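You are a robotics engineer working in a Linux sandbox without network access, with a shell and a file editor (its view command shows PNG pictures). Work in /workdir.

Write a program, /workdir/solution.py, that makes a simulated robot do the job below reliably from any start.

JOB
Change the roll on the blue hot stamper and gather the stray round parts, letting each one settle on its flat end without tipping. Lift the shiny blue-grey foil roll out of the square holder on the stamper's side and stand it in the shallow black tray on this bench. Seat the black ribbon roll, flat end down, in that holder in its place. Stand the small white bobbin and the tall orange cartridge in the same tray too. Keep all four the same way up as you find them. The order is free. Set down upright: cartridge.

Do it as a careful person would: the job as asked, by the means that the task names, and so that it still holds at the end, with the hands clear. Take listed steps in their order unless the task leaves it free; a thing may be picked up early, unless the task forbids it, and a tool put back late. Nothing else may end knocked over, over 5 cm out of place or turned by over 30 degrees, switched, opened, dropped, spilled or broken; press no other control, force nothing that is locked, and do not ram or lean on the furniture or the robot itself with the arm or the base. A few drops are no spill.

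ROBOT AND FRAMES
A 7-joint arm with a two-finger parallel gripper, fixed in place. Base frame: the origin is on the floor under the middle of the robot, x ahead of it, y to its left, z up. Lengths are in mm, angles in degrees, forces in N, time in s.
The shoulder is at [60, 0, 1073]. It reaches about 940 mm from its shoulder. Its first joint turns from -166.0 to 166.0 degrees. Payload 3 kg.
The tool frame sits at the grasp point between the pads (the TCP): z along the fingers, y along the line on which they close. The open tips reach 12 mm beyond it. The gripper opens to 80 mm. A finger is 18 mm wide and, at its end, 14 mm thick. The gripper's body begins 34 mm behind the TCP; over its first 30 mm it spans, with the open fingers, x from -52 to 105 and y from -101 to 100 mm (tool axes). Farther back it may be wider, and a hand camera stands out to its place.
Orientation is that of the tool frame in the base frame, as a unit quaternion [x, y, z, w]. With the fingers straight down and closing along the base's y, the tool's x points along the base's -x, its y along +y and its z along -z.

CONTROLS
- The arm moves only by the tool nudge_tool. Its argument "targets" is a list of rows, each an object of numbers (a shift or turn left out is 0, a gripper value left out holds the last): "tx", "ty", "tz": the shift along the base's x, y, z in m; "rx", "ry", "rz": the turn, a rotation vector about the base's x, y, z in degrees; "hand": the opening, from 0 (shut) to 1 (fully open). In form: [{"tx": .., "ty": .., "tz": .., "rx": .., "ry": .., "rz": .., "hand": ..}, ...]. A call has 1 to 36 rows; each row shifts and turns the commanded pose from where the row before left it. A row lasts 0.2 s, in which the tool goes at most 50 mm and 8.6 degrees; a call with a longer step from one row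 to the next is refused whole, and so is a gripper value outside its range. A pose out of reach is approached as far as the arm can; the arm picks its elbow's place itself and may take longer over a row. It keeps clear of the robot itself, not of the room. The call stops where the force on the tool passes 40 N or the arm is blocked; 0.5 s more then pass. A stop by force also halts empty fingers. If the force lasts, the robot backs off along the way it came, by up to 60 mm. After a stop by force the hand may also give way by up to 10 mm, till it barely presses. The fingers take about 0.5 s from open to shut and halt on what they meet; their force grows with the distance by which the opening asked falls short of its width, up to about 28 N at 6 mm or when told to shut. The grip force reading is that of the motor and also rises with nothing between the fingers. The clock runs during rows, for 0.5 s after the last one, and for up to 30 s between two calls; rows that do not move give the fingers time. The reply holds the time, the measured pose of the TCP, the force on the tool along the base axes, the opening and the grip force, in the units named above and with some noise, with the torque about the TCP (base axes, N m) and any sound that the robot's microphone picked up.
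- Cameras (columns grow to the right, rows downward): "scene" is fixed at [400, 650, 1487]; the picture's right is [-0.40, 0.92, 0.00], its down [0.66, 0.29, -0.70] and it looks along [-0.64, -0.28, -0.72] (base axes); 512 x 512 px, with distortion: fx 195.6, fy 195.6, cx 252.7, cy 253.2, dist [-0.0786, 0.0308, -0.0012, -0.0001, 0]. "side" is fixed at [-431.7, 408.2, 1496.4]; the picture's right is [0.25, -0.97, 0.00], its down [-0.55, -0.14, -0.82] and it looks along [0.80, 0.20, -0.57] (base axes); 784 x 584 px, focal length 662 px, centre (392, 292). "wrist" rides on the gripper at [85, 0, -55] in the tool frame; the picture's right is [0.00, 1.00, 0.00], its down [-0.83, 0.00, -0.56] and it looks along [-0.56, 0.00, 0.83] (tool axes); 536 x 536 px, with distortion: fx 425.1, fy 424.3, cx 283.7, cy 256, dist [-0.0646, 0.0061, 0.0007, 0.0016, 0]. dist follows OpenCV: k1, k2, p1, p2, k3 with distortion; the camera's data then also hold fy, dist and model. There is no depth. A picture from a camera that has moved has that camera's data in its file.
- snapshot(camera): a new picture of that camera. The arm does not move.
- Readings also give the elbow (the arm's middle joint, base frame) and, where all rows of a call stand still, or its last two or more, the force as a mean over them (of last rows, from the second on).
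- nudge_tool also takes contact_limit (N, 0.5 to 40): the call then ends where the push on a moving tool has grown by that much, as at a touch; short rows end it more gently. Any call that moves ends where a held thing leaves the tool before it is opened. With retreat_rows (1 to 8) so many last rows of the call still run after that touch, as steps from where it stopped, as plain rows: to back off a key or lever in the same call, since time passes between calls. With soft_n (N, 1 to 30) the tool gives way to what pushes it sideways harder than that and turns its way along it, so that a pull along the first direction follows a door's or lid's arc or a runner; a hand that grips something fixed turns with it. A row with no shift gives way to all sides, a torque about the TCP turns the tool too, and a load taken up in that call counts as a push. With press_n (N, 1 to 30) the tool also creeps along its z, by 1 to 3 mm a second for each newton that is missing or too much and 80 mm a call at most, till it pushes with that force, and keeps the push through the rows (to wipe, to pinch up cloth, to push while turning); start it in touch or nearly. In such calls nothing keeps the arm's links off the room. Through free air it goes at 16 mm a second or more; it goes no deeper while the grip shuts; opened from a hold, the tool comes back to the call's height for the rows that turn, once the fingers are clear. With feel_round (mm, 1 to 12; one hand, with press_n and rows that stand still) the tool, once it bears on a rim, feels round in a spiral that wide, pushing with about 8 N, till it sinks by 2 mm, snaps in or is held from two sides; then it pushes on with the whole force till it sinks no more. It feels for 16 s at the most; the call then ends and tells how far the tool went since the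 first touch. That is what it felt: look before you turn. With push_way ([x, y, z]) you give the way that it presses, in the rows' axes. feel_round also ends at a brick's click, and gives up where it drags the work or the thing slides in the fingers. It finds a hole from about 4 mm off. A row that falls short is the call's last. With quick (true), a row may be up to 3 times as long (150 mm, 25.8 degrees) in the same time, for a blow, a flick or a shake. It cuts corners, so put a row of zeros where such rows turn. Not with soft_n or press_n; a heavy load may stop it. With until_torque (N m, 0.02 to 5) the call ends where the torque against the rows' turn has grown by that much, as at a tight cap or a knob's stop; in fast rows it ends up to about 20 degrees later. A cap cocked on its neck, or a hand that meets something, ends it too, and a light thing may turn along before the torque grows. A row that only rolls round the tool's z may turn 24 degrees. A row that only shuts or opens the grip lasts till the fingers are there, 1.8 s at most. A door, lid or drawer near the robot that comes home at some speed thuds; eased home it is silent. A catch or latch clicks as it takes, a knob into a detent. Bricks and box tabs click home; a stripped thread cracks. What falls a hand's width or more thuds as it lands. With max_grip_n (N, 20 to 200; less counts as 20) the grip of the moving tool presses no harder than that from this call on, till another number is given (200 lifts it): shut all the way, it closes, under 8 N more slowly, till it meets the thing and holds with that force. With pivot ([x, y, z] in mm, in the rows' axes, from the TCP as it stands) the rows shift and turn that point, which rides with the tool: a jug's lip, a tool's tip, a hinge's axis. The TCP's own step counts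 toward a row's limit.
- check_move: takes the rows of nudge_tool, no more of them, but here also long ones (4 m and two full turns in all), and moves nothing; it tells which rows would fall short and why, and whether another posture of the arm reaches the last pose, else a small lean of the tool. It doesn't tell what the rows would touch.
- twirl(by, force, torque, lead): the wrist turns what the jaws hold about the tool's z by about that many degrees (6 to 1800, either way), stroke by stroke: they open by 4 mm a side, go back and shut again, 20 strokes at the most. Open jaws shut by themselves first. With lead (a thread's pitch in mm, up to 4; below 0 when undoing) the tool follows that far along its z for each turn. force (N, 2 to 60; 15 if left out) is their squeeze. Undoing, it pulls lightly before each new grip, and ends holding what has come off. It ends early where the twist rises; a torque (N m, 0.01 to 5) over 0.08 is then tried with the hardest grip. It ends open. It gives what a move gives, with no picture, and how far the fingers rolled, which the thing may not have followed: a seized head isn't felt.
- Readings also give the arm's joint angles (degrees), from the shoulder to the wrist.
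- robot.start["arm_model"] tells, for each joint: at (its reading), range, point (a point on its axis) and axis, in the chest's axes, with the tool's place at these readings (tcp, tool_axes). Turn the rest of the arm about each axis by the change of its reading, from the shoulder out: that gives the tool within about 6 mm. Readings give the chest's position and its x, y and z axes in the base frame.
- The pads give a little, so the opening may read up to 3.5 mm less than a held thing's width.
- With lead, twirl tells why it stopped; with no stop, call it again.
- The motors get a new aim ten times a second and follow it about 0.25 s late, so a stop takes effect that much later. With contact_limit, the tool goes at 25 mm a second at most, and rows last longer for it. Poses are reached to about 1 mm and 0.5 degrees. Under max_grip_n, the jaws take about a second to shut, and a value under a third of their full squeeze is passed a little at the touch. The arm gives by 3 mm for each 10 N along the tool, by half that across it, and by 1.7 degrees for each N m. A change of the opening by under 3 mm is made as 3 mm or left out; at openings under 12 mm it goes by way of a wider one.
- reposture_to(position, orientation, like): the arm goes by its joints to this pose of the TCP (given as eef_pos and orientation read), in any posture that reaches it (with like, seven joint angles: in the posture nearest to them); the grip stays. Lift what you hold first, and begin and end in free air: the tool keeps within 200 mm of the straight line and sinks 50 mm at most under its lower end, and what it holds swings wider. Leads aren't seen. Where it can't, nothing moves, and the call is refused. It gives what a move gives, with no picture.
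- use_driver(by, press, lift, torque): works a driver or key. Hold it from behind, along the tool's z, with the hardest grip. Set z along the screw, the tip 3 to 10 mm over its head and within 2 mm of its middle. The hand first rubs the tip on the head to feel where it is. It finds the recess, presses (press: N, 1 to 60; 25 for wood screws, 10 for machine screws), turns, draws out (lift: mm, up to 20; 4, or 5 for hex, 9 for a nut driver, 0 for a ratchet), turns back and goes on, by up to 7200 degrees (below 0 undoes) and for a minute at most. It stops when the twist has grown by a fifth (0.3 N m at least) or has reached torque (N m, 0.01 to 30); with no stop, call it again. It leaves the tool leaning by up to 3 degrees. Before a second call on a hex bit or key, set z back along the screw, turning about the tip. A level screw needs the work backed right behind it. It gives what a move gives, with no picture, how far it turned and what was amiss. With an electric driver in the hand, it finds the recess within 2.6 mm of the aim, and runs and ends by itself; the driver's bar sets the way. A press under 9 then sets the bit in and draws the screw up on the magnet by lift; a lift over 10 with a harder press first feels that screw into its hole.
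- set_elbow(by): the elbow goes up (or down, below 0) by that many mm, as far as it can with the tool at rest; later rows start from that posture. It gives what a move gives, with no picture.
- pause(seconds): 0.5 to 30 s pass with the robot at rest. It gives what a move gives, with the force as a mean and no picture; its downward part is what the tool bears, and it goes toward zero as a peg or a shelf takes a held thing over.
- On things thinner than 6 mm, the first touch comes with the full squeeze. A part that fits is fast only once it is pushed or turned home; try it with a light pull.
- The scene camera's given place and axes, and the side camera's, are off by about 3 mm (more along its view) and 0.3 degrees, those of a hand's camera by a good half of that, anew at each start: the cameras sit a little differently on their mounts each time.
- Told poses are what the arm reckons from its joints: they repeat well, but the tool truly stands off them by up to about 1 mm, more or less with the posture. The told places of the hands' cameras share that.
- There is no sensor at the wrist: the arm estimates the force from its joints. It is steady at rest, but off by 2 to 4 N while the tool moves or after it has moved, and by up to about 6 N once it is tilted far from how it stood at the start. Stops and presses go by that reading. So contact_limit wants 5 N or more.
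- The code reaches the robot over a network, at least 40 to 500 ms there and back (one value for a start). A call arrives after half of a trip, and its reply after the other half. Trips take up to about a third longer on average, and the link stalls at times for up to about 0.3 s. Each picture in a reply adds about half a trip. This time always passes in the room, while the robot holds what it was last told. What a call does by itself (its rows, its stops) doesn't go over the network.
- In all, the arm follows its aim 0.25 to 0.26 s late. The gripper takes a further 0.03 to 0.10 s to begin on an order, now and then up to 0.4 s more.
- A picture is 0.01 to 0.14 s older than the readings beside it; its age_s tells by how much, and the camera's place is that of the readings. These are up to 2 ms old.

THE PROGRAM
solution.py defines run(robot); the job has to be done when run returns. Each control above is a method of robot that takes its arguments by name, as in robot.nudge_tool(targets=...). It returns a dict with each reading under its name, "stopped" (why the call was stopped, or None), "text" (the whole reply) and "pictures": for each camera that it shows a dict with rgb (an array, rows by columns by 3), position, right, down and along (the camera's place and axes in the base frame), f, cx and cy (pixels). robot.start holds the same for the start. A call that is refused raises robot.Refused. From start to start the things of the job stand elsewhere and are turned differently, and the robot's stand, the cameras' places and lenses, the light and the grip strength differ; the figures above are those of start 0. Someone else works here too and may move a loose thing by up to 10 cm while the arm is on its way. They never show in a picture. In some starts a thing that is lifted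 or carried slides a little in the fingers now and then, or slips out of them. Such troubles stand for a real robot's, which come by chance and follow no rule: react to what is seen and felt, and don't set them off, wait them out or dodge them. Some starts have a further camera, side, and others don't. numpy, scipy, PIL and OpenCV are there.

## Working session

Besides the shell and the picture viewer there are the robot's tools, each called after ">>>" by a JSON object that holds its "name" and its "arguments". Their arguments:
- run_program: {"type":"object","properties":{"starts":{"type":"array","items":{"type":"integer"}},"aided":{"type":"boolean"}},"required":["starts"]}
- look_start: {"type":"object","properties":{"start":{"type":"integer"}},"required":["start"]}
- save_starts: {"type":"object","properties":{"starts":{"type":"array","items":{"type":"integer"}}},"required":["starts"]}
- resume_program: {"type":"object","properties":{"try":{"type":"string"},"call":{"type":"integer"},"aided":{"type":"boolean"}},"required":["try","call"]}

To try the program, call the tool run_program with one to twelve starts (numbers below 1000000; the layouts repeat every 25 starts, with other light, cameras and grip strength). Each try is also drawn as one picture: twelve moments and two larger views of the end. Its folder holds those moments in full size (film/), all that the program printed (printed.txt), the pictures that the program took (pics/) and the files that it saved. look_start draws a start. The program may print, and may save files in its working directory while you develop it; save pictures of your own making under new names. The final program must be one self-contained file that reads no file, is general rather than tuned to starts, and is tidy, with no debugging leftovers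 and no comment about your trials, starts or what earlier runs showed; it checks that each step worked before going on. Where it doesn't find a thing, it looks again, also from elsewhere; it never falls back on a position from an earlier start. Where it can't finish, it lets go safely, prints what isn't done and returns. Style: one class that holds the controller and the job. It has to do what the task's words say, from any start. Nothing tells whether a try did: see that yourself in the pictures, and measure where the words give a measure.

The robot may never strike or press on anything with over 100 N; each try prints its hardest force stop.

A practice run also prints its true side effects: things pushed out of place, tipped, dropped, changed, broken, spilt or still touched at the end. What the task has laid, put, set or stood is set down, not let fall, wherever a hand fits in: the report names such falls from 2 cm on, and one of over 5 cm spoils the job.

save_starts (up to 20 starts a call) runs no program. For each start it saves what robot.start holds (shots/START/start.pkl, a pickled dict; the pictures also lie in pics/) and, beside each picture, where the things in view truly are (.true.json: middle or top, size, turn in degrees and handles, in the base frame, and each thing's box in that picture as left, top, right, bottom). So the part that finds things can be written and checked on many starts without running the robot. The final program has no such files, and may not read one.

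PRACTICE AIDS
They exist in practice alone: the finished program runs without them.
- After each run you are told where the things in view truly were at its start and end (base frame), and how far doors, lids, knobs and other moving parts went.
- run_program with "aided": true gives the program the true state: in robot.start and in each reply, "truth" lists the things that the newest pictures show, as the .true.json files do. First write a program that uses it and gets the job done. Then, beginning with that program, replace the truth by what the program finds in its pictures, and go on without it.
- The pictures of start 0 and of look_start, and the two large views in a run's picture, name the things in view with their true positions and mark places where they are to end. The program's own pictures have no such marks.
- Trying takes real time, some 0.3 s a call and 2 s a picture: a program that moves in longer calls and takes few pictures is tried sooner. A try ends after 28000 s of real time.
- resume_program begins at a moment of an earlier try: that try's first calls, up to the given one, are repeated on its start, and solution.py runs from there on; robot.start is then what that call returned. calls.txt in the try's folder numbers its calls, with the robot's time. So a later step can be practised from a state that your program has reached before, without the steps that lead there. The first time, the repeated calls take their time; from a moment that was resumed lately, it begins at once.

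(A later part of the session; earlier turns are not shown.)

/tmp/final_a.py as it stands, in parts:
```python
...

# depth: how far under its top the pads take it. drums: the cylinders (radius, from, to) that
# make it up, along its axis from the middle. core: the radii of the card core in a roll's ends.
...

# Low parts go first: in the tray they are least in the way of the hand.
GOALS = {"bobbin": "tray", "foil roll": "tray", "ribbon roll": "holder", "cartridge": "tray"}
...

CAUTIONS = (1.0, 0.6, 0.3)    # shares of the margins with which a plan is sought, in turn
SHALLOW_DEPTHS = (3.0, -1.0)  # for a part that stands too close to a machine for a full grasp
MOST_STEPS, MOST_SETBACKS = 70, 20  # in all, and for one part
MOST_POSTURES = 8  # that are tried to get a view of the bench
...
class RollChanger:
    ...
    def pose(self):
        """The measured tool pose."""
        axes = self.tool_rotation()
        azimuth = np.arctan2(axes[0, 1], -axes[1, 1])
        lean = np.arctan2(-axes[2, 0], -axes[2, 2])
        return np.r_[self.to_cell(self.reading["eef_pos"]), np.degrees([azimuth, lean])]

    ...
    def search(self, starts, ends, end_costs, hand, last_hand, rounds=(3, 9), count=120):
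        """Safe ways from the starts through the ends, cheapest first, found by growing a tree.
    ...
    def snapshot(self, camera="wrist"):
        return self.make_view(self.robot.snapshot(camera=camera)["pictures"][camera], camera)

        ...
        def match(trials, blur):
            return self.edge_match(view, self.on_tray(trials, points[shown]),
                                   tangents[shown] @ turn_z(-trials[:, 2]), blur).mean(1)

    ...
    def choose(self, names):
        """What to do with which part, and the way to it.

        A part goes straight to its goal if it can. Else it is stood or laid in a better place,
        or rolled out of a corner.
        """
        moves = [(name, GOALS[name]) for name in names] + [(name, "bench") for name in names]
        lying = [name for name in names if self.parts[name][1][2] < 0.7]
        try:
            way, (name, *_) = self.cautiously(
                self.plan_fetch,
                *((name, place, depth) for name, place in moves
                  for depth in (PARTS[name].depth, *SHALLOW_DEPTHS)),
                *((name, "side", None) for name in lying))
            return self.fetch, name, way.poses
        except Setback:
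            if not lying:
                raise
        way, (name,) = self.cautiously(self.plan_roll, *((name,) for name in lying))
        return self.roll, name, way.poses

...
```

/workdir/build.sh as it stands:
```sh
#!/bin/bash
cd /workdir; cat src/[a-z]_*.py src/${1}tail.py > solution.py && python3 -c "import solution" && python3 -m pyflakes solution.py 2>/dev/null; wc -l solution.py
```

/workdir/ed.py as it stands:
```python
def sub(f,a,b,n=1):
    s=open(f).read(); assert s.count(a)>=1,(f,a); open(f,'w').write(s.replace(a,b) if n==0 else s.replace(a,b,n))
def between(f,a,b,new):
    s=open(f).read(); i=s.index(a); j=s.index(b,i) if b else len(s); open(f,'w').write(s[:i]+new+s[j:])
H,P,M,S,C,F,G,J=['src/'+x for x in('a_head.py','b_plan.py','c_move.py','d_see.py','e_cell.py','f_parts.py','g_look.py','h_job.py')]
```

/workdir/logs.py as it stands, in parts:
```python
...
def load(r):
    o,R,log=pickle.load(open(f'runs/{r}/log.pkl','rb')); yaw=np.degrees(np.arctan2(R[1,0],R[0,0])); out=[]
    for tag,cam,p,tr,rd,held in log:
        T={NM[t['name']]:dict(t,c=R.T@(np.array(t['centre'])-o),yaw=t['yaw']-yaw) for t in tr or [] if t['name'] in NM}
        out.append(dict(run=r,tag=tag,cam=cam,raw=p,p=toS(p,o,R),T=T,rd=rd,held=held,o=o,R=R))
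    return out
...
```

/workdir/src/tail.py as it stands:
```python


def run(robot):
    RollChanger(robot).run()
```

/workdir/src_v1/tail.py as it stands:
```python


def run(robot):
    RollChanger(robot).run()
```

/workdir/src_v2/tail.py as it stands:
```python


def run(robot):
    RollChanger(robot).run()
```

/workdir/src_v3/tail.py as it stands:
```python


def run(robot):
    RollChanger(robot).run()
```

View /tmp/m.png

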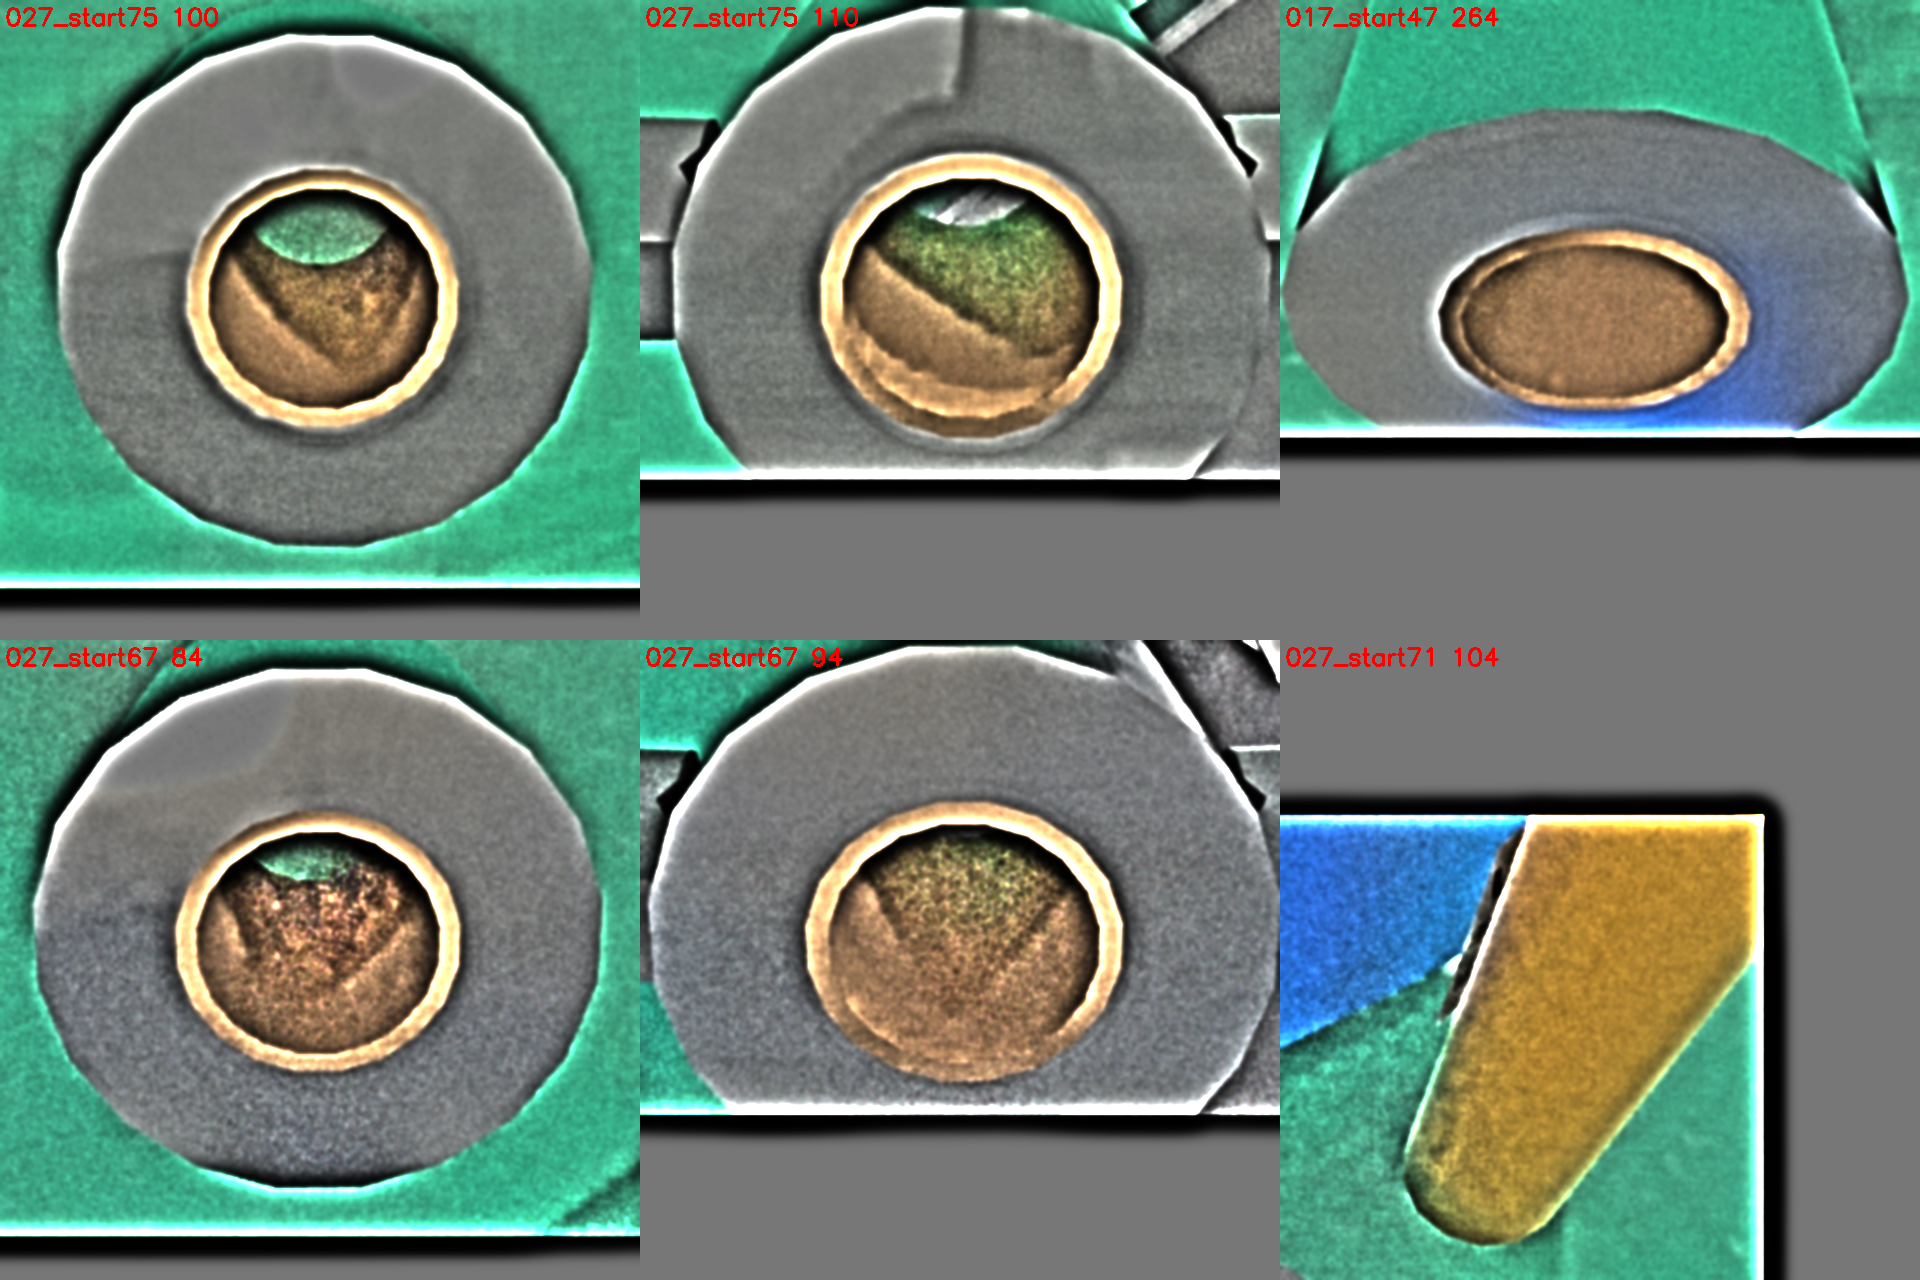

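```bash
cd /workdir; sed -n 62,74p runs/027_start75/calls.txt; cat > solution.py <<'E'
def run(robot):
    s=robot.start
    print({k:s.get(k) for k in ('time_s','eef_pos','orientation','grip_width','stopped')})
    for cam in ('wrist','scene'):
        r=robot.snapshot(camera=cam)
        print(cam,[t for t in r['truth'] if t['name'] in ('foil roll','tray')])
E
python3 - <<'E'
import json
for n in (80,84,86,91):
    p=json.load(open(f'/workdir/runs/027_start75/pics/{n:03d}_wrist.json')); print(n,p['position'],p['along'])
E
```

```text
62 132.4 s nudge_tool
63 132.5 s snapshot
64 134.5 s nudge_tool
65 136.9 s nudge_tool
66 137.0 s snapshot
67 141.4 s nudge_tool
68 141.5 s snapshot
69 143.7 s nudge_tool
70 149.2 s nudge_tool
71 150.5 s nudge_tool
72 150.6 s snapshot
73 155.5 s nudge_tool
74 159.9 s nudge_tool
80 [263.3, 737.1, 997.1] [-0.3802, 0.8171, -0.4333]
84 [263.1, 737.0, 1029.7] [-0.3791, 0.8175, -0.4336]
86 [306.7, 655.7, 1036.6] [-0.3784, 0.8181, -0.433]
91 [288.4, 637.7, 1262.7] [-0.0044, 0.0016, -1.0]
```

>>> {"name": "resume_program", "arguments": {"try": "runs/027_start75", "call": 69, "aided": true}}

```text
start 75: the program ran to its end; ended at 144 s after 2 calls; force stops 0; side effects: stamper foil tipped; picture: runs/028_start75/film.png
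truly, at the start (base frame, mm): foil roll middle [219.0, 827.0, 983.0], turned -45.0 degrees; tray middle [174.0, 593.0, 754.0], turned -95.0 degrees; ribbon roll middle [414.0, 303.0, 763.0], turned -157.0 degrees; hot stamper foil holder top [219.0, 827.0, 963.0], turned -45.0 degrees; bobbin middle [311.0, 325.0, 759.0], turned -163.0 degrees; glue cartridge middle [389.0, 799.0, 796.0], turned -80.0 degrees; hot staker power switch middle [469.0, 448.0, 1183.0], turned to 0.0 degrees (shut 0.0, open 90.0); hot staker heat dial middle [522.0, 393.0, 1183.0], turned to -0.0 degrees (shut 0.0, open 240.0); hot staker hot head middle [577.0, 497.0, 1034.0], slid to -0.0 (shut 0.0, open 74.0); hot stamper heat dial middle [41.0, 775.0, 1183.0], turned to 0.0 degrees (shut 0.0, open 240.0)
truly, at the end (base frame, mm): foil roll middle [342.0, 637.0, 763.0], turned 117.0 degrees; tray middle [174.0, 593.0, 754.0], turned -95.0 degrees; ribbon roll middle [414.0, 303.0, 763.0], turned -157.0 degrees; hot stamper foil holder top [219.0, 827.0, 963.0], turned -45.0 degrees; bobbin middle [192.0, 552.0, 763.0], turned -132.0 degrees; glue cartridge middle [389.0, 799.0, 796.0], turned -80.0 degrees; hot stamper hot head middle [96.0, 879.0, 1032.0], slid to -0.0 (shut 0.0, open 76.0); hot stamper right start button middle [25.0, 675.0, 813.0], slid to -0.0 (shut 0.0, open 5.0); hot staker left start button middle [371.0, 428.0, 813.0], slid to -0.0 (shut 0.0, open 5.0); hot staker hot head middle [577.0, 497.0, 1034.0], slid to -0.0 (shut 0.0, open 74.0); hot staker power switch middle [469.0, 448.0, 1183.0], turned to 0.0 degrees (shut 0.0, open 90.0); hot stamper left start button middle [-110.0, 810.0, 813.0], slid to -0.0 (shut 0.0, open 5.0)
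truly, parts that move: hot staker power switch turns from 0 (shut) to 90 (open) degrees: 0 at the start, 0 to 0 on the way, 0 at the end; hot staker heat dial turns from 0 (shut) to 240 (open) degrees: -0 at the start, -0 to -0 on the way, -0 at the end; hot staker hot head slides from 0 (shut) to 74 (open) mm: -0 at the start, -0 to -0 on the way, -0 at the end; hot stamper heat dial turns from 0 (shut) to 240 (open) degrees: 0 at the start, 0 to 0 on the way, 0 at the end; hot staker left start button slides from 0 (shut) to 5 (open) mm: -0 at the start, -0 to -0 on the way, -0 at the end; hot stamper hot head slides from 0 (shut) to 76 (open) mm: -0 at the start, -0 to -0 on the way, -0 at the end; set up instruction sleeve turns from -20 (shut) to 50 (open) degrees: 0 at the start, 0 to 0 on the way, 0 at the end; hot stamper right start button slides from 0 (shut) to 5 (open) mm: -0 at the start, -0 to -0 on the way, -0 at the end
{'time_s': 143.7, 'eef_pos': [260.9, 742.7, 992.6], 'orientation': [0.818, -0.513, -0.22, -0.138], 'grip_width': 0.0, 'stopped': 'stopped in row 6: the held thing left the tool; the commanded pose is now the measured one'}
wrist [{'name': 'foil roll', 'centre': [336.0, 644.0, 770.0], 'size': [56.0, 56.0, 40.0], 'yaw': 119.0, 'tilt': 168, 'foot_top_z': [744.0, 796.0]}, {'name': 'tray', 'centre': [174.0, 593.0, 754.0], 'size': [150.0, 170.0, 22.0], 'yaw': -95.0, 'tilt': 0, 'foot_top_z': [743.0, 765.0]}]
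scene [{'name': 'foil roll', 'centre': [342.0, 637.0, 763.0], 'size': [56.0, 56.0, 40.0], 'yaw': 118.0, 'tilt': 180, 'foot_top_z': [743.0, 783.0]}, {'name': 'tray', 'centre': [174.0, 593.0, 754.0], 'size': [150.0, 170.0, 22.0], 'yaw': -95.0, 'tilt': 0, 'foot_top_z': [743.0, 765.0]}]
```

```bash
cd /workdir; cp /tmp/final_a.py solution.py; cat > /tmp/falls.py <<'E'
import glob,re,pickle,numpy as np,os
np.set_printoptions(suppress=True,precision=0,linewidth=200)
rows=[]
for d in sorted(glob.glob('runs/*')):
    if not os.path.exists(d+'/dbg.txt') or not os.path.exists(d+'/log.pkl'): continue
    L=open(d+'/dbg.txt').read().split('\n')
    if not any('slipped out' in l for l in L): continue
    try: o,R,log=pickle.load(open(d+'/log.pkl','rb'))
    except Exception as e: continue
    for i,l in enumerate(L):
        m=re.search(r'the (\w+)( roll)? slipped out',l)
        if not m: continue
        name={'foil':'foil roll','ribbon':'ribbon roll','bobbin':'bobbin','cartridge':'glue cartridge'}[m[1]]
        prev=[x for x in L[:i] if re.match(r'\d+\.\d ',x)][-1]; pose=np.array(re.search(r'\[([^\]]*)\]',prev)[1].split(),float)
        nxt=[int(re.search(r'pic(\d+)',x)[1]) for x in L[i:] if re.search(r' pic\d+',x)]
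        t=None
        for k in nxt[:6]:
            t=next((t for t in (log[k][3] or []) if t['name']==name),None)
            if t: break
        if not t: continue
        c=(np.array(t['centre'])-o)@R; dl=c[:2]-pose[:2]; a=np.radians(pose[3]); 
        rows.append((m[1],pose[2],d[5:],pose,c,np.array([dl@[np.cos(a),np.sin(a)],dl@[-np.sin(a),np.cos(a)]]),t.get('tilt',0)))
for r in sorted(rows,key=lambda r:(r[0] in('foil','ribbon'),r[0] if r[0] not in('foil','ribbon') else '',r[1])):
    if r[0]!='cartridge': print(r[0],r[2],'tcp',r[3],'land',r[4],'off',r[5],'tilt',r[6])
E
python3 /tmp/falls.py
```

```text
bobbin 008_start11 tcp [ 292. -287.  794.  -90.  -10.] land [ 297. -282.  759.] off [-5.  5.] tilt 0
bobbin 023_start64 tcp [ 389. -240.  795.   90.  -20.] land [ 400. -235.  759.] off [  6. -11.] tilt 0
bobbin 025_start1087 tcp [285. -79. 795. -10. -25.] land [284. -76. 759.] off [-1.  2.] tilt 0
bobbin 010_start11 tcp [ 293. -288.  797. -120.   -5.] land [ 293. -287.  759.] off [-1.  0.] tilt 0
bobbin 014_start17 tcp [192. -83. 800. -82.  16.] land [211. -35. 763.] off [-45.  25.] tilt 90
bobbin 014_start17 tcp [179. -30. 804.  78.  30.] land [ 81. 122. 763.] off [129. 128.] tilt 90
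bobbin 010_start12 tcp [ 247. -123.  807.  -21.  -20.] land [ 265. -104.  759.] off [10. 24.] tilt 0
bobbin 025_start1087 tcp [ 230. -185.  811.  -20.  -25.] land [ 247. -144.  759.] off [ 2. 44.] tilt 0
bobbin 007_start3 tcp [ 225. -214.  846.   27.  -20.] land [ 196. -198.  763.] off [-19.  28.] tilt 180
ribbon 015_start23 tcp [ 387. -259.  806. -118.   34.] land [ 424. -250.  763.] off [-25.  28.] tilt 0
ribbon 008_start9 tcp [149. -59. 806. -10.  35.] land [156. -58. 763.] off [6. 3.] tilt 0
foil 015_start42 tcp [192. -78. 888. -36.  36.] land [236. -42. 763.] off [15. 55.] tilt 0
ribbon 010_start9 tcp [104. -24. 960. -26.  34.] land [158.  -4. 763.] off [40. 41.] tilt 0
ribbon 008_start9 tcp [ 96. -22. 974. -26.  34.] land [112. -62. 763.] off [ 32. -29.] tilt 0
ribbon 025_start1087 tcp [125. -71. 996. 128. -50.] land [161. -69. 770.] off [-21. -29.] tilt 90
ribbon 015_start23 tcp [  99.   -6. 1013.  117.  -55.] land [131. -59. 763.] off [-62.  -4.] tilt 0
ribbon 015_start42 tcp [ 185.  -20. 1020.  -37.   34.] land [314. -76. 763.] off [137.  34.] tilt 0
foil 008_start11 tcp [   2.   -0. 1027.  160.  -50.] land [ -1.  -0. 983.] off [3. 1.] tilt 0
foil 008_start12 tcp [  64.  -50. 1054.  -29.   34.] land [ 47. -58. 763.] off [-12. -15.] tilt 0
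```

```bash
cd /workdir; grep -l "force on the tool passed\|passed 40\|over 40\|force passed" -r runs/*/dbg.txt runs/*/printed.txt 2>/dev/null; python3 - <<'E'
import glob,re,numpy as np
for f in sorted(glob.glob('runs/*/dbg.txt')+glob.glob('runs/*/printed.txt')):
    L=open(f).read().split('\n')
    for i,l in enumerate(L):
        if 'stopped' in l and 'changed by as much' not in l and 'left the tool' not in l: print(f,i,l[:260]); print('     prev:',[x[:150] for x in L[max(0,i-3):i]])
E
grep -h "plan plan_fetch" runs/*/dbg.txt | sed 's/) [0-9.]*$/)/' | sort | uniq -c | sort -rn | head -30
```

```text
runs/010_start11/dbg.txt
runs/011_start11/printed.txt
runs/012_start11/printed.txt
runs/003_start5/printed.txt 0 dict_keys(['stopped', 'text', 'time_s', 'eef_pos', 'orientation', 'force', 'ft_torque', 'grip_width', 'grasp_force', 'joint angles', 'elbow', 'chest position', 'chest axes', 'truth', 'pictures', 'arm_model'])
     prev: []
runs/003_start5/printed.txt 26     print(tag,'t',r['time_s'],'S',(s.R.T@(np.array(r['eef_pos'])-s.o)).round(1),'q',r['joint angles'],'F',r['force'],'w',r['grip_width'],r['grasp_force'],r['stopped'],list(r.get('pictures',{})))
     prev: ["    def snap(s,c='wrist'): return s.note('snap',s.r.snapshot(camera=c))", '                                  ~~~~~~^^^^^^^^^^^^^^^^^^^^^^^^^^^^^^^', '  File "solution.py", line 16, in note']
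runs/004_start5/printed.txt 1 dict_keys(['stopped', 'text', 'taken', 'truth', 'pictures', 'at']) taken
     prev: ['go t 2.0 S [ 250.2 -300.4 1249.3] q [-6.2, -49.3, 7.2, 134.1, 5.4, 94.9, -0.9] F [0.8, -0.6, -0.9] w 79.9 0.0 None []']
runs/004_start5/printed.txt 2 30 {'stopped': None, 'text': 'every row is in reach', 'every row is in reach': '', 'truth': [{'name': 'foil roll', 'centre': [640.0, 280.0, 983.0], 'size': [56.0, 56.0, 40.0], 'yaw': -90.0, 'tilt': 0, 'foot_top_z': [963.0, 1003.0]}, {'name': 'tray', 'centre': 
     prev: ['go t 2.0 S [ 250.2 -300.4 1249.3] q [-6.2, -49.3, 7.2, 134.1, 5.4, 94.9, -0.9] F [0.8, -0.6, -0.9] w 79.9 0.0 None []', "dict_keys(['stopped', 'text', 'taken', 'truth', 'pictures', 'at']) taken"]
runs/004_start5/printed.txt 3 90 {'stopped': None, 'text': 'every row is in reach', 'every row is in reach': '', 'truth': [{'name': 'foil roll', 'centre': [640.0, 280.0, 983.0], 'size': [56.0, 56.0, 40.0], 'yaw': -90.0, 'tilt': 0, 'foot_top_z': [963.0, 1003.0]}, {'name': 'tray', 'centre': 
     prev: ['go t 2.0 S [ 250.2 -300.4 1249.3] q [-6.2, -49.3, 7.2, 134.1, 5.4, 94.9, -0.9] F [0.8, -0.6, -0.9] w 79.9 0.0 None []', "dict_keys(['stopped', 'text', 'taken', 'truth', 'pictures', 'at']) taken", "30 {'stopped': None, 'text': 'every row is in reach', 'every row is in reach': '', 'truth': [{'name': 'foil roll', 'centre': [640.0, 280.0, 983.0], 's"]
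runs/004_start5/printed.txt 4 150 {'stopped': None, 'text': 'every row is in reach', 'every row is in reach': '', 'truth': [{'name': 'foil roll', 'centre': [640.0, 280.0, 983.0], 'size': [56.0, 56.0, 40.0], 'yaw': -90.0, 'tilt': 0, 'foot_top_z': [963.0, 1003.0]}, {'name': 'tray', 'centre':
     prev: ["dict_keys(['stopped', 'text', 'taken', 'truth', 'pictures', 'at']) taken", "30 {'stopped': None, 'text': 'every row is in reach', 'every row is in reach': '', 'truth': [{'name': 'foil roll', 'centre': [640.0, 280.0, 983.0], 's", "90 {'stopped': None, 'text': 'every row is in reach', 'every row is in reach': '', 'truth': [{'name': 'foil roll', 'centre': [640.0, 280.0, 983.0], 's"]
runs/004_start5/printed.txt 5 -60 {'stopped': None, 'text': 'every row is in reach', 'every row is in reach': '', 'truth': [{'name': 'foil roll', 'centre': [640.0, 280.0, 983.0], 'size': [56.0, 56.0, 40.0], 'yaw': -90.0, 'tilt': 0, 'foot_top_z': [963.0, 1003.0]}, {'name': 'tray', 'centre':
     prev: ["30 {'stopped': None, 'text': 'every row is in reach', 'every row is in reach': '', 'truth': [{'name': 'foil roll', 'centre': [640.0, 280.0, 983.0], 's", "90 {'stopped': None, 'text': 'every row is in reach', 'every row is in reach': '', 'truth': [{'name': 'foil roll', 'centre': [640.0, 280.0, 983.0], 's", "150 {'stopped': None, 'text': 'every row is in reach', 'every row is in reach': '', 'truth': [{'name': 'foil roll', 'centre': [640.0, 280.0, 983.0], '"]
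runs/004_start5/printed.txt 6 -120 {'stopped': None, 'text': 'every row is in reach', 'every row is in reach': '', 'truth': [{'name': 'foil roll', 'centre': [640.0, 280.0, 983.0], 'size': [56.0, 56.0, 40.0], 'yaw': -90.0, 'tilt': 0, 'foot_top_z': [963.0, 1003.0]}, {'name': 'tray', 'centre'
     prev: ["90 {'stopped': None, 'text': 'every row is in reach', 'every row is in reach': '', 'truth': [{'name': 'foil roll', 'centre': [640.0, 280.0, 983.0], 's", "150 {'stopped': None, 'text': 'every row is in reach', 'every row is in reach': '', 'truth': [{'name': 'foil roll', 'centre': [640.0, 280.0, 983.0], '", "-60 {'stopped': None, 'text': 'every row is in reach', 'every row is in reach': '', 'truth': [{'name': 'foil roll', 'centre': [640.0, 280.0, 983.0], '"]
runs/004_start5/printed.txt 7 -180 {'stopped': None, 'text': "would fall short: row 1 (row 1: the arm would meet the robot's body; short by 0.0 mm and 58.0 degrees; another posture of the arm reaches the last pose)", 'would fall short': "row 1 (row 1: the arm would meet the robot's body; s
     prev: ["150 {'stopped': None, 'text': 'every row is in reach', 'every row is in reach': '', 'truth': [{'name': 'foil roll', 'centre': [640.0, 280.0, 983.0], '", "-60 {'stopped': None, 'text': 'every row is in reach', 'every row is in reach': '', 'truth': [{'name': 'foil roll', 'centre': [640.0, 280.0, 983.0], '", "-120 {'stopped': None, 'text': 'every row is in reach', 'every row is in reach': '', 'truth': [{'name': 'foil roll', 'centre': [640.0, 280.0, 983.0], "]
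runs/004_start5/printed.txt 30 {'stopped': None, 'text': 'would fall short: row 1 (row 1: the arm is stretched; short by 281.0 mm and 0.0 degrees; no clear posture reaches the last pose from here)', 'would fall short': 'row 1 (row 1: the arm is stretched; short by 281.0 mm and 0.0 degrees; 
     prev: ["joints allow a turn about the tool's z of: [100.0, -210.0]", 'chest position: [-0.0, -0.1, 1073.1]', 'chest axes: [[1.0, 0.0, 0.0], [0.0, 1.0, 0.0], [0.0, 0.0, 1.0]]']
runs/010_start11/dbg.txt 29 88.0 stop [ 292.7 -288.7  769.8 -120.2   -4.9] F[-0.5, 0.2, 0.3] w38.2 stopped in row 1: the force on the tool passed its limit at 66 N (the 
     prev: ['    True unsure []  foi=0.3 tra=0.7 rib=0.7 bob=1.0 car=1.1 ', '85.9 pic11 close_in [ 292.7 -288.7  769.  -120.2   -5. ] F[-0.6, 0.0, 0.5] w60.8 ', '    True unsure []  foi=0.3 tra=0.7 rib=0.7 bob=1.1 car=1.1 ']
runs/011_start11/printed.txt 1 shut 87.8 [37.3, -403.3, 770.0] [-0.5, -0.1, -0.2] 38.2 32.8 stopped in row 1: the force on the tool passed its limit at 65 N (the readings are from after the stop); the commanded pose is now the measured one
     prev: ["[('bobbin', [37.0, -403.0, 759.0], 0)] [37.4, -403.5, 769.1]"]
runs/012_start11/printed.txt 6 shut20 95.8 [38.5, -403.9, 770.0] [-0.4, -0.6, 0.6] [0.17, 0.03, 0.01] 38.8 17.5 stopped in row 1: the force on the tool passed its limit at 200 N (the readings are from after the stop); the commanded pose is now the measured one
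     prev: ['open 91.6 [37.0, -403.2, 769.1] [-0.6, 0.0, 0.5] [0.08, -0.09, -0.04] 60.8 0.0 None', 'side 93.1 [38.6, -404.2, 769.1] [-0.6, -0.1, 0.1] [-0.02, -0.08, 0.01] 60.8 0.0 None', 'near 94.5 [38.5, -404.2, 769.2] [-0.6, -0.1, 0.1] [-0.03, -0.07, 0.01] 43.6 0.1 None']
     32 plan plan_fetch ('ribbon roll', 'holder', 10.5)
     29 plan plan_fetch ('bobbin', 'tray', 12.0)
     27 plan plan_fetch ('ribbon roll', 'holder')
     26 plan plan_fetch ('cartridge', 'tray', 19.0)
     25 plan plan_fetch ('foil roll', 'tray', 10.5)
     24 plan plan_fetch ('cartridge', 'tray')
     21 plan plan_fetch ('bobbin', 'tray')
     18 plan plan_fetch ('foil roll', 'tray')
      1 plan plan_fetch ('ribbon roll', 'holder', 3.0)
      1 plan plan_fetch ('ribbon roll', 'bench')
      1 plan plan_fetch ('cartridge', 'side', None)
      1 plan plan_fetch ('bobbin', 'tray', 3.0)
```

```bash
cd /workdir; cat runs/011_start11/printed.txt runs/012_start11/printed.txt | cut -c1-260; cat runs/012_start11/solution.py | head -40; ls runs | grep "^01[34]"; grep -h "^    \"bobbin\"" runs/010_start11/solution.py; grep -B1 -A14 "plan_fetch ('bobbin', 'tray', 3.0)" runs/*/dbg.txt | cut -c1-190
```

```text
[('bobbin', [37.0, -403.0, 759.0], 0)] [37.4, -403.5, 769.1]
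shut 87.8 [37.3, -403.3, 770.0] [-0.5, -0.1, -0.2] 38.2 32.8 stopped in row 1: the force on the tool passed its limit at 65 N (the readings are from after the stop); the commanded pose is now the measured one
open 89.1 [37.3, -403.5, 770.0] [-0.4, -0.1, -0.2] 61.2 0.1 None
shut 90.9 [37.3, -403.5, 770.0] [-0.4, -0.1, -0.2] 38.2 33.3 None
open 92.2 [37.3, -403.5, 770.0] [-0.5, -0.1, -0.2] 61.2 0.1 None
shut 93.9 [37.3, -403.5, 769.9] [-0.4, -0.1, -0.1] 38.2 33.2 None
open 95.2 [37.3, -403.5, 770.0] [-0.4, -0.1, -0.2] 61.2 0.0 None
shut 97.0 [37.3, -403.5, 769.9] [-0.4, -0.1, -0.1] 38.2 33.2 None
near 88.0 [37.0, -403.2, 769.1] [-0.6, 0.0, 0.6] [0.07, -0.1, -0.06] 44.2 0.0 None
shut20 89.3 [37.0, -403.2, 769.1] [-0.6, 0.0, 0.5] [0.07, -0.09, -0.04] 38.8 19.4 None
shut40 90.3 [37.0, -403.2, 769.1] [-0.6, 0.0, 0.5] [0.08, -0.1, -0.05] 38.8 33.2 None
open 91.6 [37.0, -403.2, 769.1] [-0.6, 0.0, 0.5] [0.08, -0.09, -0.04] 60.8 0.0 None
side 93.1 [38.6, -404.2, 769.1] [-0.6, -0.1, 0.1] [-0.02, -0.08, 0.01] 60.8 0.0 None
near 94.5 [38.5, -404.2, 769.2] [-0.6, -0.1, 0.1] [-0.03, -0.07, 0.01] 43.6 0.1 None
shut20 95.8 [38.5, -403.9, 770.0] [-0.4, -0.6, 0.6] [0.17, 0.03, 0.01] 38.8 17.5 stopped in row 1: the force on the tool passed its limit at 200 N (the readings are from after the stop); the commanded pose is now the measured one
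open 97.1 [38.4, -403.9, 769.9] [-0.3, -0.9, 0.6] [0.2, 0.03, 0.02] 60.8 0.1 None
side 98.3 [34.5, -401.8, 770.2] [-0.8, -1.2, 0.4] [0.3, -0.02, -0.07] 60.8 0.1 None
near 99.8 [34.6, -401.8, 770.1] [-0.7, -1.2, 0.4] [0.31, -0.01, -0.06] 44.0 0.1 None
shut20 101.3 [34.6, -401.8, 770.0] [-0.5, -1.3, 0.6] [0.3, 0.0, -0.08] 38.4 19.1 None
open 102.6 [34.6, -401.8, 770.0] [-0.5, -1.3, 0.6] [0.3, 0.0, -0.08] 61.2 0.0 None
side 103.9 [39.5, -404.8, 769.8] [-0.6, -0.6, 0.9] [0.14, -0.01, -0.08] 61.2 0.0 None
near 105.6 [39.4, -404.9, 769.9] [-0.6, -0.6, 0.9] [0.14, -0.01, -0.07] 44.2 0.1 None
shut20 107.1 [39.4, -404.9, 769.9] [-0.5, -0.6, 0.9] [0.15, 0.0, -0.08] 38.2 19.2 None
open 108.3 [39.5, -404.9, 769.9] [-0.5, -0.7, 0.9] [0.16, -0.01, -0.08] 61.2 0.1 None
side 109.6 [33.2, -401.3, 770.2] [-0.6, -0.8, 0.8] [0.21, 0.08, -0.07] 61.2 0.1 None
near 111.3 [33.2, -401.2, 770.1] [-0.7, -0.9, 0.7] [0.22, 0.07, -0.07] 44.2 0.1 None
shut20 112.6 [33.2, -401.2, 770.1] [-0.6, -0.8, 0.8] [0.2, 0.07, -0.07] 38.2 18.0 None
open 113.9 [33.2, -401.2, 770.1] [-0.6, -0.8, 0.8] [0.21, 0.07, -0.07] 61.2 0.1 None
side 115.1 [36.5, -403.7, 770.0] [-1.3, -0.6, 0.6] [0.2, -0.01, -0.03] 61.2 0.1 None
shut40 116.9 [36.4, -403.7, 770.1] [-1.3, -0.5, 0.6] [0.2, 0.0, -0.03] 38.0 32.5 None
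open 118.2 [36.4, -403.7, 770.1] [-1.3, -0.5, 0.7] [0.19, 0.0, -0.03] 61.0 0.2 None
side 119.4 [38.3, -404.2, 770.0] [-0.8, -0.5, 0.6] [0.1, 0.02, -0.03] 61.0 0.0 None
shut40 121.3 [38.3, -404.2, 770.1] [-0.8, -0.4, 0.6] [0.09, 0.01, -0.02] 38.0 32.6 None
open 122.5 [38.3, -404.2, 770.1] [-0.8, -0.5, 0.5] [0.11, 0.02, -0.03] 61.0 0.0 None
side 123.8 [34.5, -402.3, 770.1] [0.0, -0.4, 0.7] [0.1, 0.09, -0.04] 61.0 0.1 None
shut40 125.7 [34.7, -402.3, 769.9] [0.0, -0.3, 0.7] [0.1, 0.08, -0.05] 38.0 32.9 None
open 126.9 [34.6, -402.3, 770.0] [0.1, -0.4, 0.7] [0.1, 0.09, -0.05] 61.0 0.0 None
side 128.3 [40.0, -405.1, 770.0] [-0.7, 0.1, 0.8] [0.01, -0.04, -0.1] 61.0 0.1 None
shut40 130.1 [40.0, -405.2, 770.0] [-0.7, 0.1, 0.9] [0.03, -0.04, -0.11] 38.0 32.8 None
open 131.3 [40.0, -405.2, 770.1] [-0.6, 0.1, 0.8] [0.03, -0.03, -0.1] 61.0 0.0 None
side 132.6 [32.9, -401.9, 770.1] [-0.1, -0.4, 0.3] [0.18, 0.0, -0.09] 61.0 0.1 None
shut40 134.5 [32.9, -401.9, 770.0] [-0.2, -0.3, 0.4] [0.18, 0.01, -0.08] 38.0 33.2 None
open 135.8 [32.9, -401.9, 770.1] [-0.1, -0.3, 0.4] [0.17, 0.0, -0.09] 61.0 0.1 None
def run(robot):
    def n(tag,rows,**o):
        r=robot.nudge_tool(targets=rows,**o); print(tag,r['time_s'],r['eef_pos'],r['force'],r['ft_torque'],r['grip_width'],r['grasp_force'],r['stopped']); return r
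    n('near',[{'hand':44/80}],max_grip_n=20)
    n('shut20',[{'hand':0}],max_grip_n=20)
    n('shut40',[{'hand':0}],max_grip_n=40)
    n('open',[{'hand':61/80}])
    import numpy as np
    from scipy.spatial.transform import Rotation as R
    y=R.from_quat(robot.start['orientation']).as_matrix()[:,1]
    for k,d in enumerate((2,-4,6,-8)):
        n('side',[dict(tx=y[0]*d/1000,ty=y[1]*d/1000),{}])
        n('near',[{'hand':44/80}],max_grip_n=20)
        n('shut20',[{'hand':0}],max_grip_n=20)
        n('open',[{'hand':61/80}])
    for k,d in enumerate((4,2,-4,6,-8)):
        n('side',[dict(tx=y[0]*d/1000,ty=y[1]*d/1000),{}])
        n('shut40',[{'hand':0}],max_grip_n=40)
        n('open',[{'hand':61/80}])
013_start11
014_start17
014_start18
014_start19
014_start20
014_start21
014_start22
014_start23
014_start24
    "bobbin": Part(19.5, 32.0, 6.0, "white", ((19.7, -16, -13), (9, -13, 13), (19.7, 13, 16)), ()),
runs/015_start45/dbg.txt-    False unsure []  foi=1.7 tra=2.8 rib=1.2 bob=1.8 car=0.7 
runs/015_start45/dbg.txt:plan plan_fetch ('bobbin', 'tray', 3.0) 0.3
runs/015_start45/dbg.txt-49.1 pic4 close_in [310.8 -63.3 805.3   0.  -40. ] F[-0.5, 1.2, 0.0] w61.0 
runs/015_start45/dbg.txt-    True unsure []  foi=1.7 tra=2.8 rib=1.2 bob=1.2 car=0.7 
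runs/015_start45/dbg.txt-51.1 pic5 close_in [327.6 -61.3 787.5   0.1 -40.1] F[-0.4, 0.1, -1.2] w61.0 
runs/015_start45/dbg.txt-    True unsure []  foi=1.7 tra=2.8 rib=1.2 bob=1.1 car=0.7 
runs/015_start45/dbg.txt-52.6 pic6 close_in [335.2 -62.3 776.6   0.  -40. ] F[0.7, 1.3, -0.4] w61.0 
runs/015_start45/dbg.txt-    True unsure []  foi=1.7 tra=2.8 rib=1.2 bob=1.3 car=0.7 
runs/015_start45/dbg.txt-53.9 pic7 close_in [339.8 -62.3 772.4  -0.3 -39.8] F[0.4, 0.0, -1.3] w61.0 
runs/015_start45/dbg.txt-    False unsure []  foi=1.7 tra=2.8 rib=1.2 bob=1.2 car=0.7 
runs/015_start45/dbg.txt-57.2 pic8 fetch [339.6 -62.3 791.2  -0.3 -40.2] F[0.1, 0.2, 0.1] w37.9 
runs/015_start45/dbg.txt-    False unsure []  foi=1.7 tra=2.8 rib=1.2 bob=0.9 car=0.7 
runs/015_start45/dbg.txt-plan plan_carry ('bobbin', 'tray') 1.0
runs/015_start45/dbg.txt-62.0 pic9 deliver [271.4 -96.6 820.4  -0.1 -38.2] F[-0.1, 0.8, -1.6] w37.9 
runs/015_start45/dbg.txt-    False unsure []  foi=1.7 tra=2.8 rib=1.2 bob=1.0/t2 car=0.7 
runs/015_start45/dbg.txt-64.0 pic10 deliver [ 242.7 -113.4  812.7   -0.1  -38.2] F[0.7, 0.4, -1.0] w37.9 
```

```bash
cd /workdir; cat randtest.py; grep -n "depth" src/[a-h]_*.py; python3 - <<'E'
from ed import *
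between(H,'# depth: how far under','# Low parts go first','''# depths: how far under its top the pads take it; the later ones serve where it stands too close
# to a machine for a full grasp. drums: the cylinders (radius, from, to) that make it up, along
# its axis from the middle. core: the radii of the card core in a roll's ends.
Part = namedtuple("Part", "radius height depths colour drums core")
PARTS = {
    "foil roll": Part(28.0, 40.0, (10.5, 3, -1), None, ((27.7, -20.2, 20.2),), (11.7, 13.9)),
    "ribbon roll": Part(27.0, 40.0, (10.5, 3, -1), "black", ((26.7, -20.2, 20.2),), (11.7, 13.9)),
    "bobbin": Part(19.5, 32.0, (12, 3), "white",
                   ((19.7, -16, -13), (9, -13, 13), (19.7, 13, 16)), ()),
    "cartridge": Part(18.5, 106.0, (19, 3), "orange", ((15.7, -53, 48.2), (18.7, 48.2, 53)), ()),
}

''')
sub(H,'''CAUTIONS = (1.0, 0.6, 0.3)    # shares of the margins with which a plan is sought, in turn
SHALLOW_DEPTHS = (3.0, -1.0)  # for a part that stands too close to a machine for a full grasp
''','''CAUTIONS = (1.0, 0.6, 0.3)  # shares of the margins with which a plan is sought, in turn
''')
sub(J,'''                *((name, place, depth) for name, place in moves
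                  for depth in (PARTS[name].depth, *SHALLOW_DEPTHS)),
''','''                *((name, place, depth) for name, place in moves for depth in PARTS[name].depths),
''')
E
./build.sh; awk 'length>100' solution.py; diff /tmp/final_a.py solution.py
```

```text
from plantest import *
mode=sys.argv[1]; rng=np.random.default_rng(int(sys.argv[2]))
for k in range(int(sys.argv[3])):
    s=int(rng.integers(25)); c=mkp(s)
    n=rng.choice(list(PARTS)) if mode!='car' else 'cartridge'; p=PARTS[n]
    if n=='ribbon roll': c.parts['foil roll']=(np.r_[c.tray[:2],767],UP)
    old=c.parts[n][0]
    for _ in range(999):
        a=rng.uniform(0,2*np.pi); ax=UP if mode=='up' else np.array([np.cos(a),np.sin(a),0])
        if n=='foil roll' or mode!='up' or rng.random()<.3: xy=rng.uniform((20,-290),(340,60))
        else: xy=old[:2]+rng.uniform(40,100)*np.array([np.cos(a),np.sin(a)])
        m=np.r_[xy,743+(p.height/2 if mode=='up' else p.radius)]
        E=m+np.outer([-1,0,1],ax*(1,1,0))*(p.height/2-p.radius*.5)
        if c.bench_room(E).min()>p.radius+2 and c.gaps(n,E[:,:2]).min()>3 and (np.abs(c.to_tray(E))-TRAY_HALF).max(1).min()>p.radius+2: break
    c.parts[n]=(m,ax); c.ready=lambda:[n]; t=time.time(); out=''
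    for j in range(9):
        try: out+=move(c)
        except Setback as e: out+=' X'
        if c.is_done(n): break
    print('OK ' if c.is_done(n) else 'BAD',s,n[:3],xy.round(),'hd%.0f'%np.degrees(a) if mode!='up' else '',out,'%.0fs'%(time.time()-t),flush=True)
src/a_head.py:65:# depth: how far under its top the pads take it. drums: the cylinders (radius, from, to) that
src/a_head.py:67:Part = namedtuple("Part", "radius height depth colour drums core")
src/b_plan.py:278:            depth = np.array([len(way.poses) for way in tree])
src/b_plan.py:280:            branches = [tree[i] for i in self.favourites(rank - 1.5 * np.minimum(depth, done + 1),
src/b_plan.py:444:    def grasps(self, name, place, depth):
src/b_plan.py:449:            point, most = point + (part.height / 2 - depth) * axis, 90
src/b_plan.py:460:    def plan_fetch(self, name, place, depth):
src/b_plan.py:462:        grasps = self.grasps(name, place, depth)
src/d_see.py:56:        depth = np.maximum(local[..., 2], 1)
src/d_see.py:57:        x, y = local[..., 0] / depth, local[..., 1] / depth
src/h_job.py:38:                *((name, place, depth) for name, place in moves
src/h_job.py:39:                  for depth in (PARTS[name].depth, *SHALLOW_DEPTHS)),
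1831 solution.py
65,67c65,68
< # depth: how far under its top the pads take it. drums: the cylinders (radius, from, to) that
< # make it up, along its axis from the middle. core: the radii of the card core in a roll's ends.
< Part = namedtuple("Part", "radius height depth colour drums core")
---
> # depths: how far under its top the pads take it; the later ones serve where it stands too close
> # to a machine for a full grasp. drums: the cylinders (radius, from, to) that make it up, along
> # its axis from the middle. core: the radii of the card core in a roll's ends.
> Part = namedtuple("Part", "radius height depths colour drums core")
69,72c70,74
<     "foil roll": Part(28.0, 40.0, 10.5, None, ((27.7, -20.2, 20.2),), (11.7, 13.9)),
<     "ribbon roll": Part(27.0, 40.0, 10.5, "black", ((26.7, -20.2, 20.2),), (11.7, 13.9)),
<     "bobbin": Part(19.5, 32.0, 12.0, "white", ((19.7, -16, -13), (9, -13, 13), (19.7, 13, 16)), ()),
<     "cartridge": Part(18.5, 106.0, 19.0, "orange", ((15.7, -53, 48.2), (18.7, 48.2, 53)), ()),
---
>     "foil roll": Part(28.0, 40.0, (10.5, 3, -1), None, ((27.7, -20.2, 20.2),), (11.7, 13.9)),
>     "ribbon roll": Part(27.0, 40.0, (10.5, 3, -1), "black", ((26.7, -20.2, 20.2),), (11.7, 13.9)),
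>     "bobbin": Part(19.5, 32.0, (12, 3), "white",
>                    ((19.7, -16, -13), (9, -13, 13), (19.7, 13, 16)), ()),
>     "cartridge": Part(18.5, 106.0, (19, 3), "orange", ((15.7, -53, 48.2), (18.7, 48.2, 53)), ()),
137,138c139
< CAUTIONS = (1.0, 0.6, 0.3)    # shares of the margins with which a plan is sought, in turn
< SHALLOW_DEPTHS = (3.0, -1.0)  # for a part that stands too close to a machine for a full grasp
---
> CAUTIONS = (1.0, 0.6, 0.3)  # shares of the margins with which a plan is sought, in turn
1606,1607c1607
<                 *((name, place, depth) for name, place in moves
<                   for depth in (PARTS[name].depth, *SHALLOW_DEPTHS)),
---
>                 *((name, place, depth) for name, place in moves for depth in PARTS[name].depths),
```

```bash
cd /workdir && cat build.sh && wc -l solution.py src/*.py && ls runs | tail -5 && diff /tmp/final_a.py solution.py
```

```text
#!/bin/bash
cd /workdir; cat src/[a-z]_*.py src/${1}tail.py > solution.py && python3 -c "import solution" && python3 -m pyflakes solution.py 2>/dev/null; wc -l solution.py
  1831 solution.py
   225 src/a_head.py
   604 src/b_plan.py
    88 src/c_move.py
   154 src/d_see.py
    60 src/devtail.py
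    92 src/e_cell.py
   222 src/f_parts.py
   184 src/g_look.py
   258 src/h_job.py
     4 src/tail.py
  3722 total
027_start72
027_start73
027_start74
027_start75
028_start75
65,67c65,68
< # depth: how far under its top the pads take it. drums: the cylinders (radius, from, to) that
< # make it up, along its axis from the middle. core: the radii of the card core in a roll's ends.
< Part = namedtuple("Part", "radius height depth colour drums core")
---
> # depths: how far under its top the pads take it; the later ones serve where it stands too close
> # to a machine for a full grasp. drums: the cylinders (radius, from, to) that make it up, along
> # its axis from the middle. core: the radii of the card core in a roll's ends.
> Part = namedtuple("Part", "radius height depths colour drums core")
69,72c70,74
<     "foil roll": Part(28.0, 40.0, 10.5, None, ((27.7, -20.2, 20.2),), (11.7, 13.9)),
<     "ribbon roll": Part(27.0, 40.0, 10.5, "black", ((26.7, -20.2, 20.2),), (11.7, 13.9)),
<     "bobbin": Part(19.5, 32.0, 12.0, "white", ((19.7, -16, -13), (9, -13, 13), (19.7, 13, 16)), ()),
<     "cartridge": Part(18.5, 106.0, 19.0, "orange", ((15.7, -53, 48.2), (18.7, 48.2, 53)), ()),
---
>     "foil roll": Part(28.0, 40.0, (10.5, 3, -1), None, ((27.7, -20.2, 20.2),), (11.7, 13.9)),
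>     "ribbon roll": Part(27.0, 40.0, (10.5, 3, -1), "black", ((26.7, -20.2, 20.2),), (11.7, 13.9)),
>     "bobbin": Part(19.5, 32.0, (12, 3), "white",
>                    ((19.7, -16, -13), (9, -13, 13), (19.7, 13, 16)), ()),
>     "cartridge": Part(18.5, 106.0, (19, 3), "orange", ((15.7, -53, 48.2), (18.7, 48.2, 53)), ()),
137,138c139
< CAUTIONS = (1.0, 0.6, 0.3)    # shares of the margins with which a plan is sought, in turn
< SHALLOW_DEPTHS = (3.0, -1.0)  # for a part that stands too close to a machine for a full grasp
---
> CAUTIONS = (1.0, 0.6, 0.3)  # shares of the margins with which a plan is sought, in turn
1606,1607c1607
<                 *((name, place, depth) for name, place in moves
<                   for depth in (PARTS[name].depth, *SHALLOW_DEPTHS)),
---
>                 *((name, place, depth) for name, place in moves for depth in PARTS[name].depths),
```

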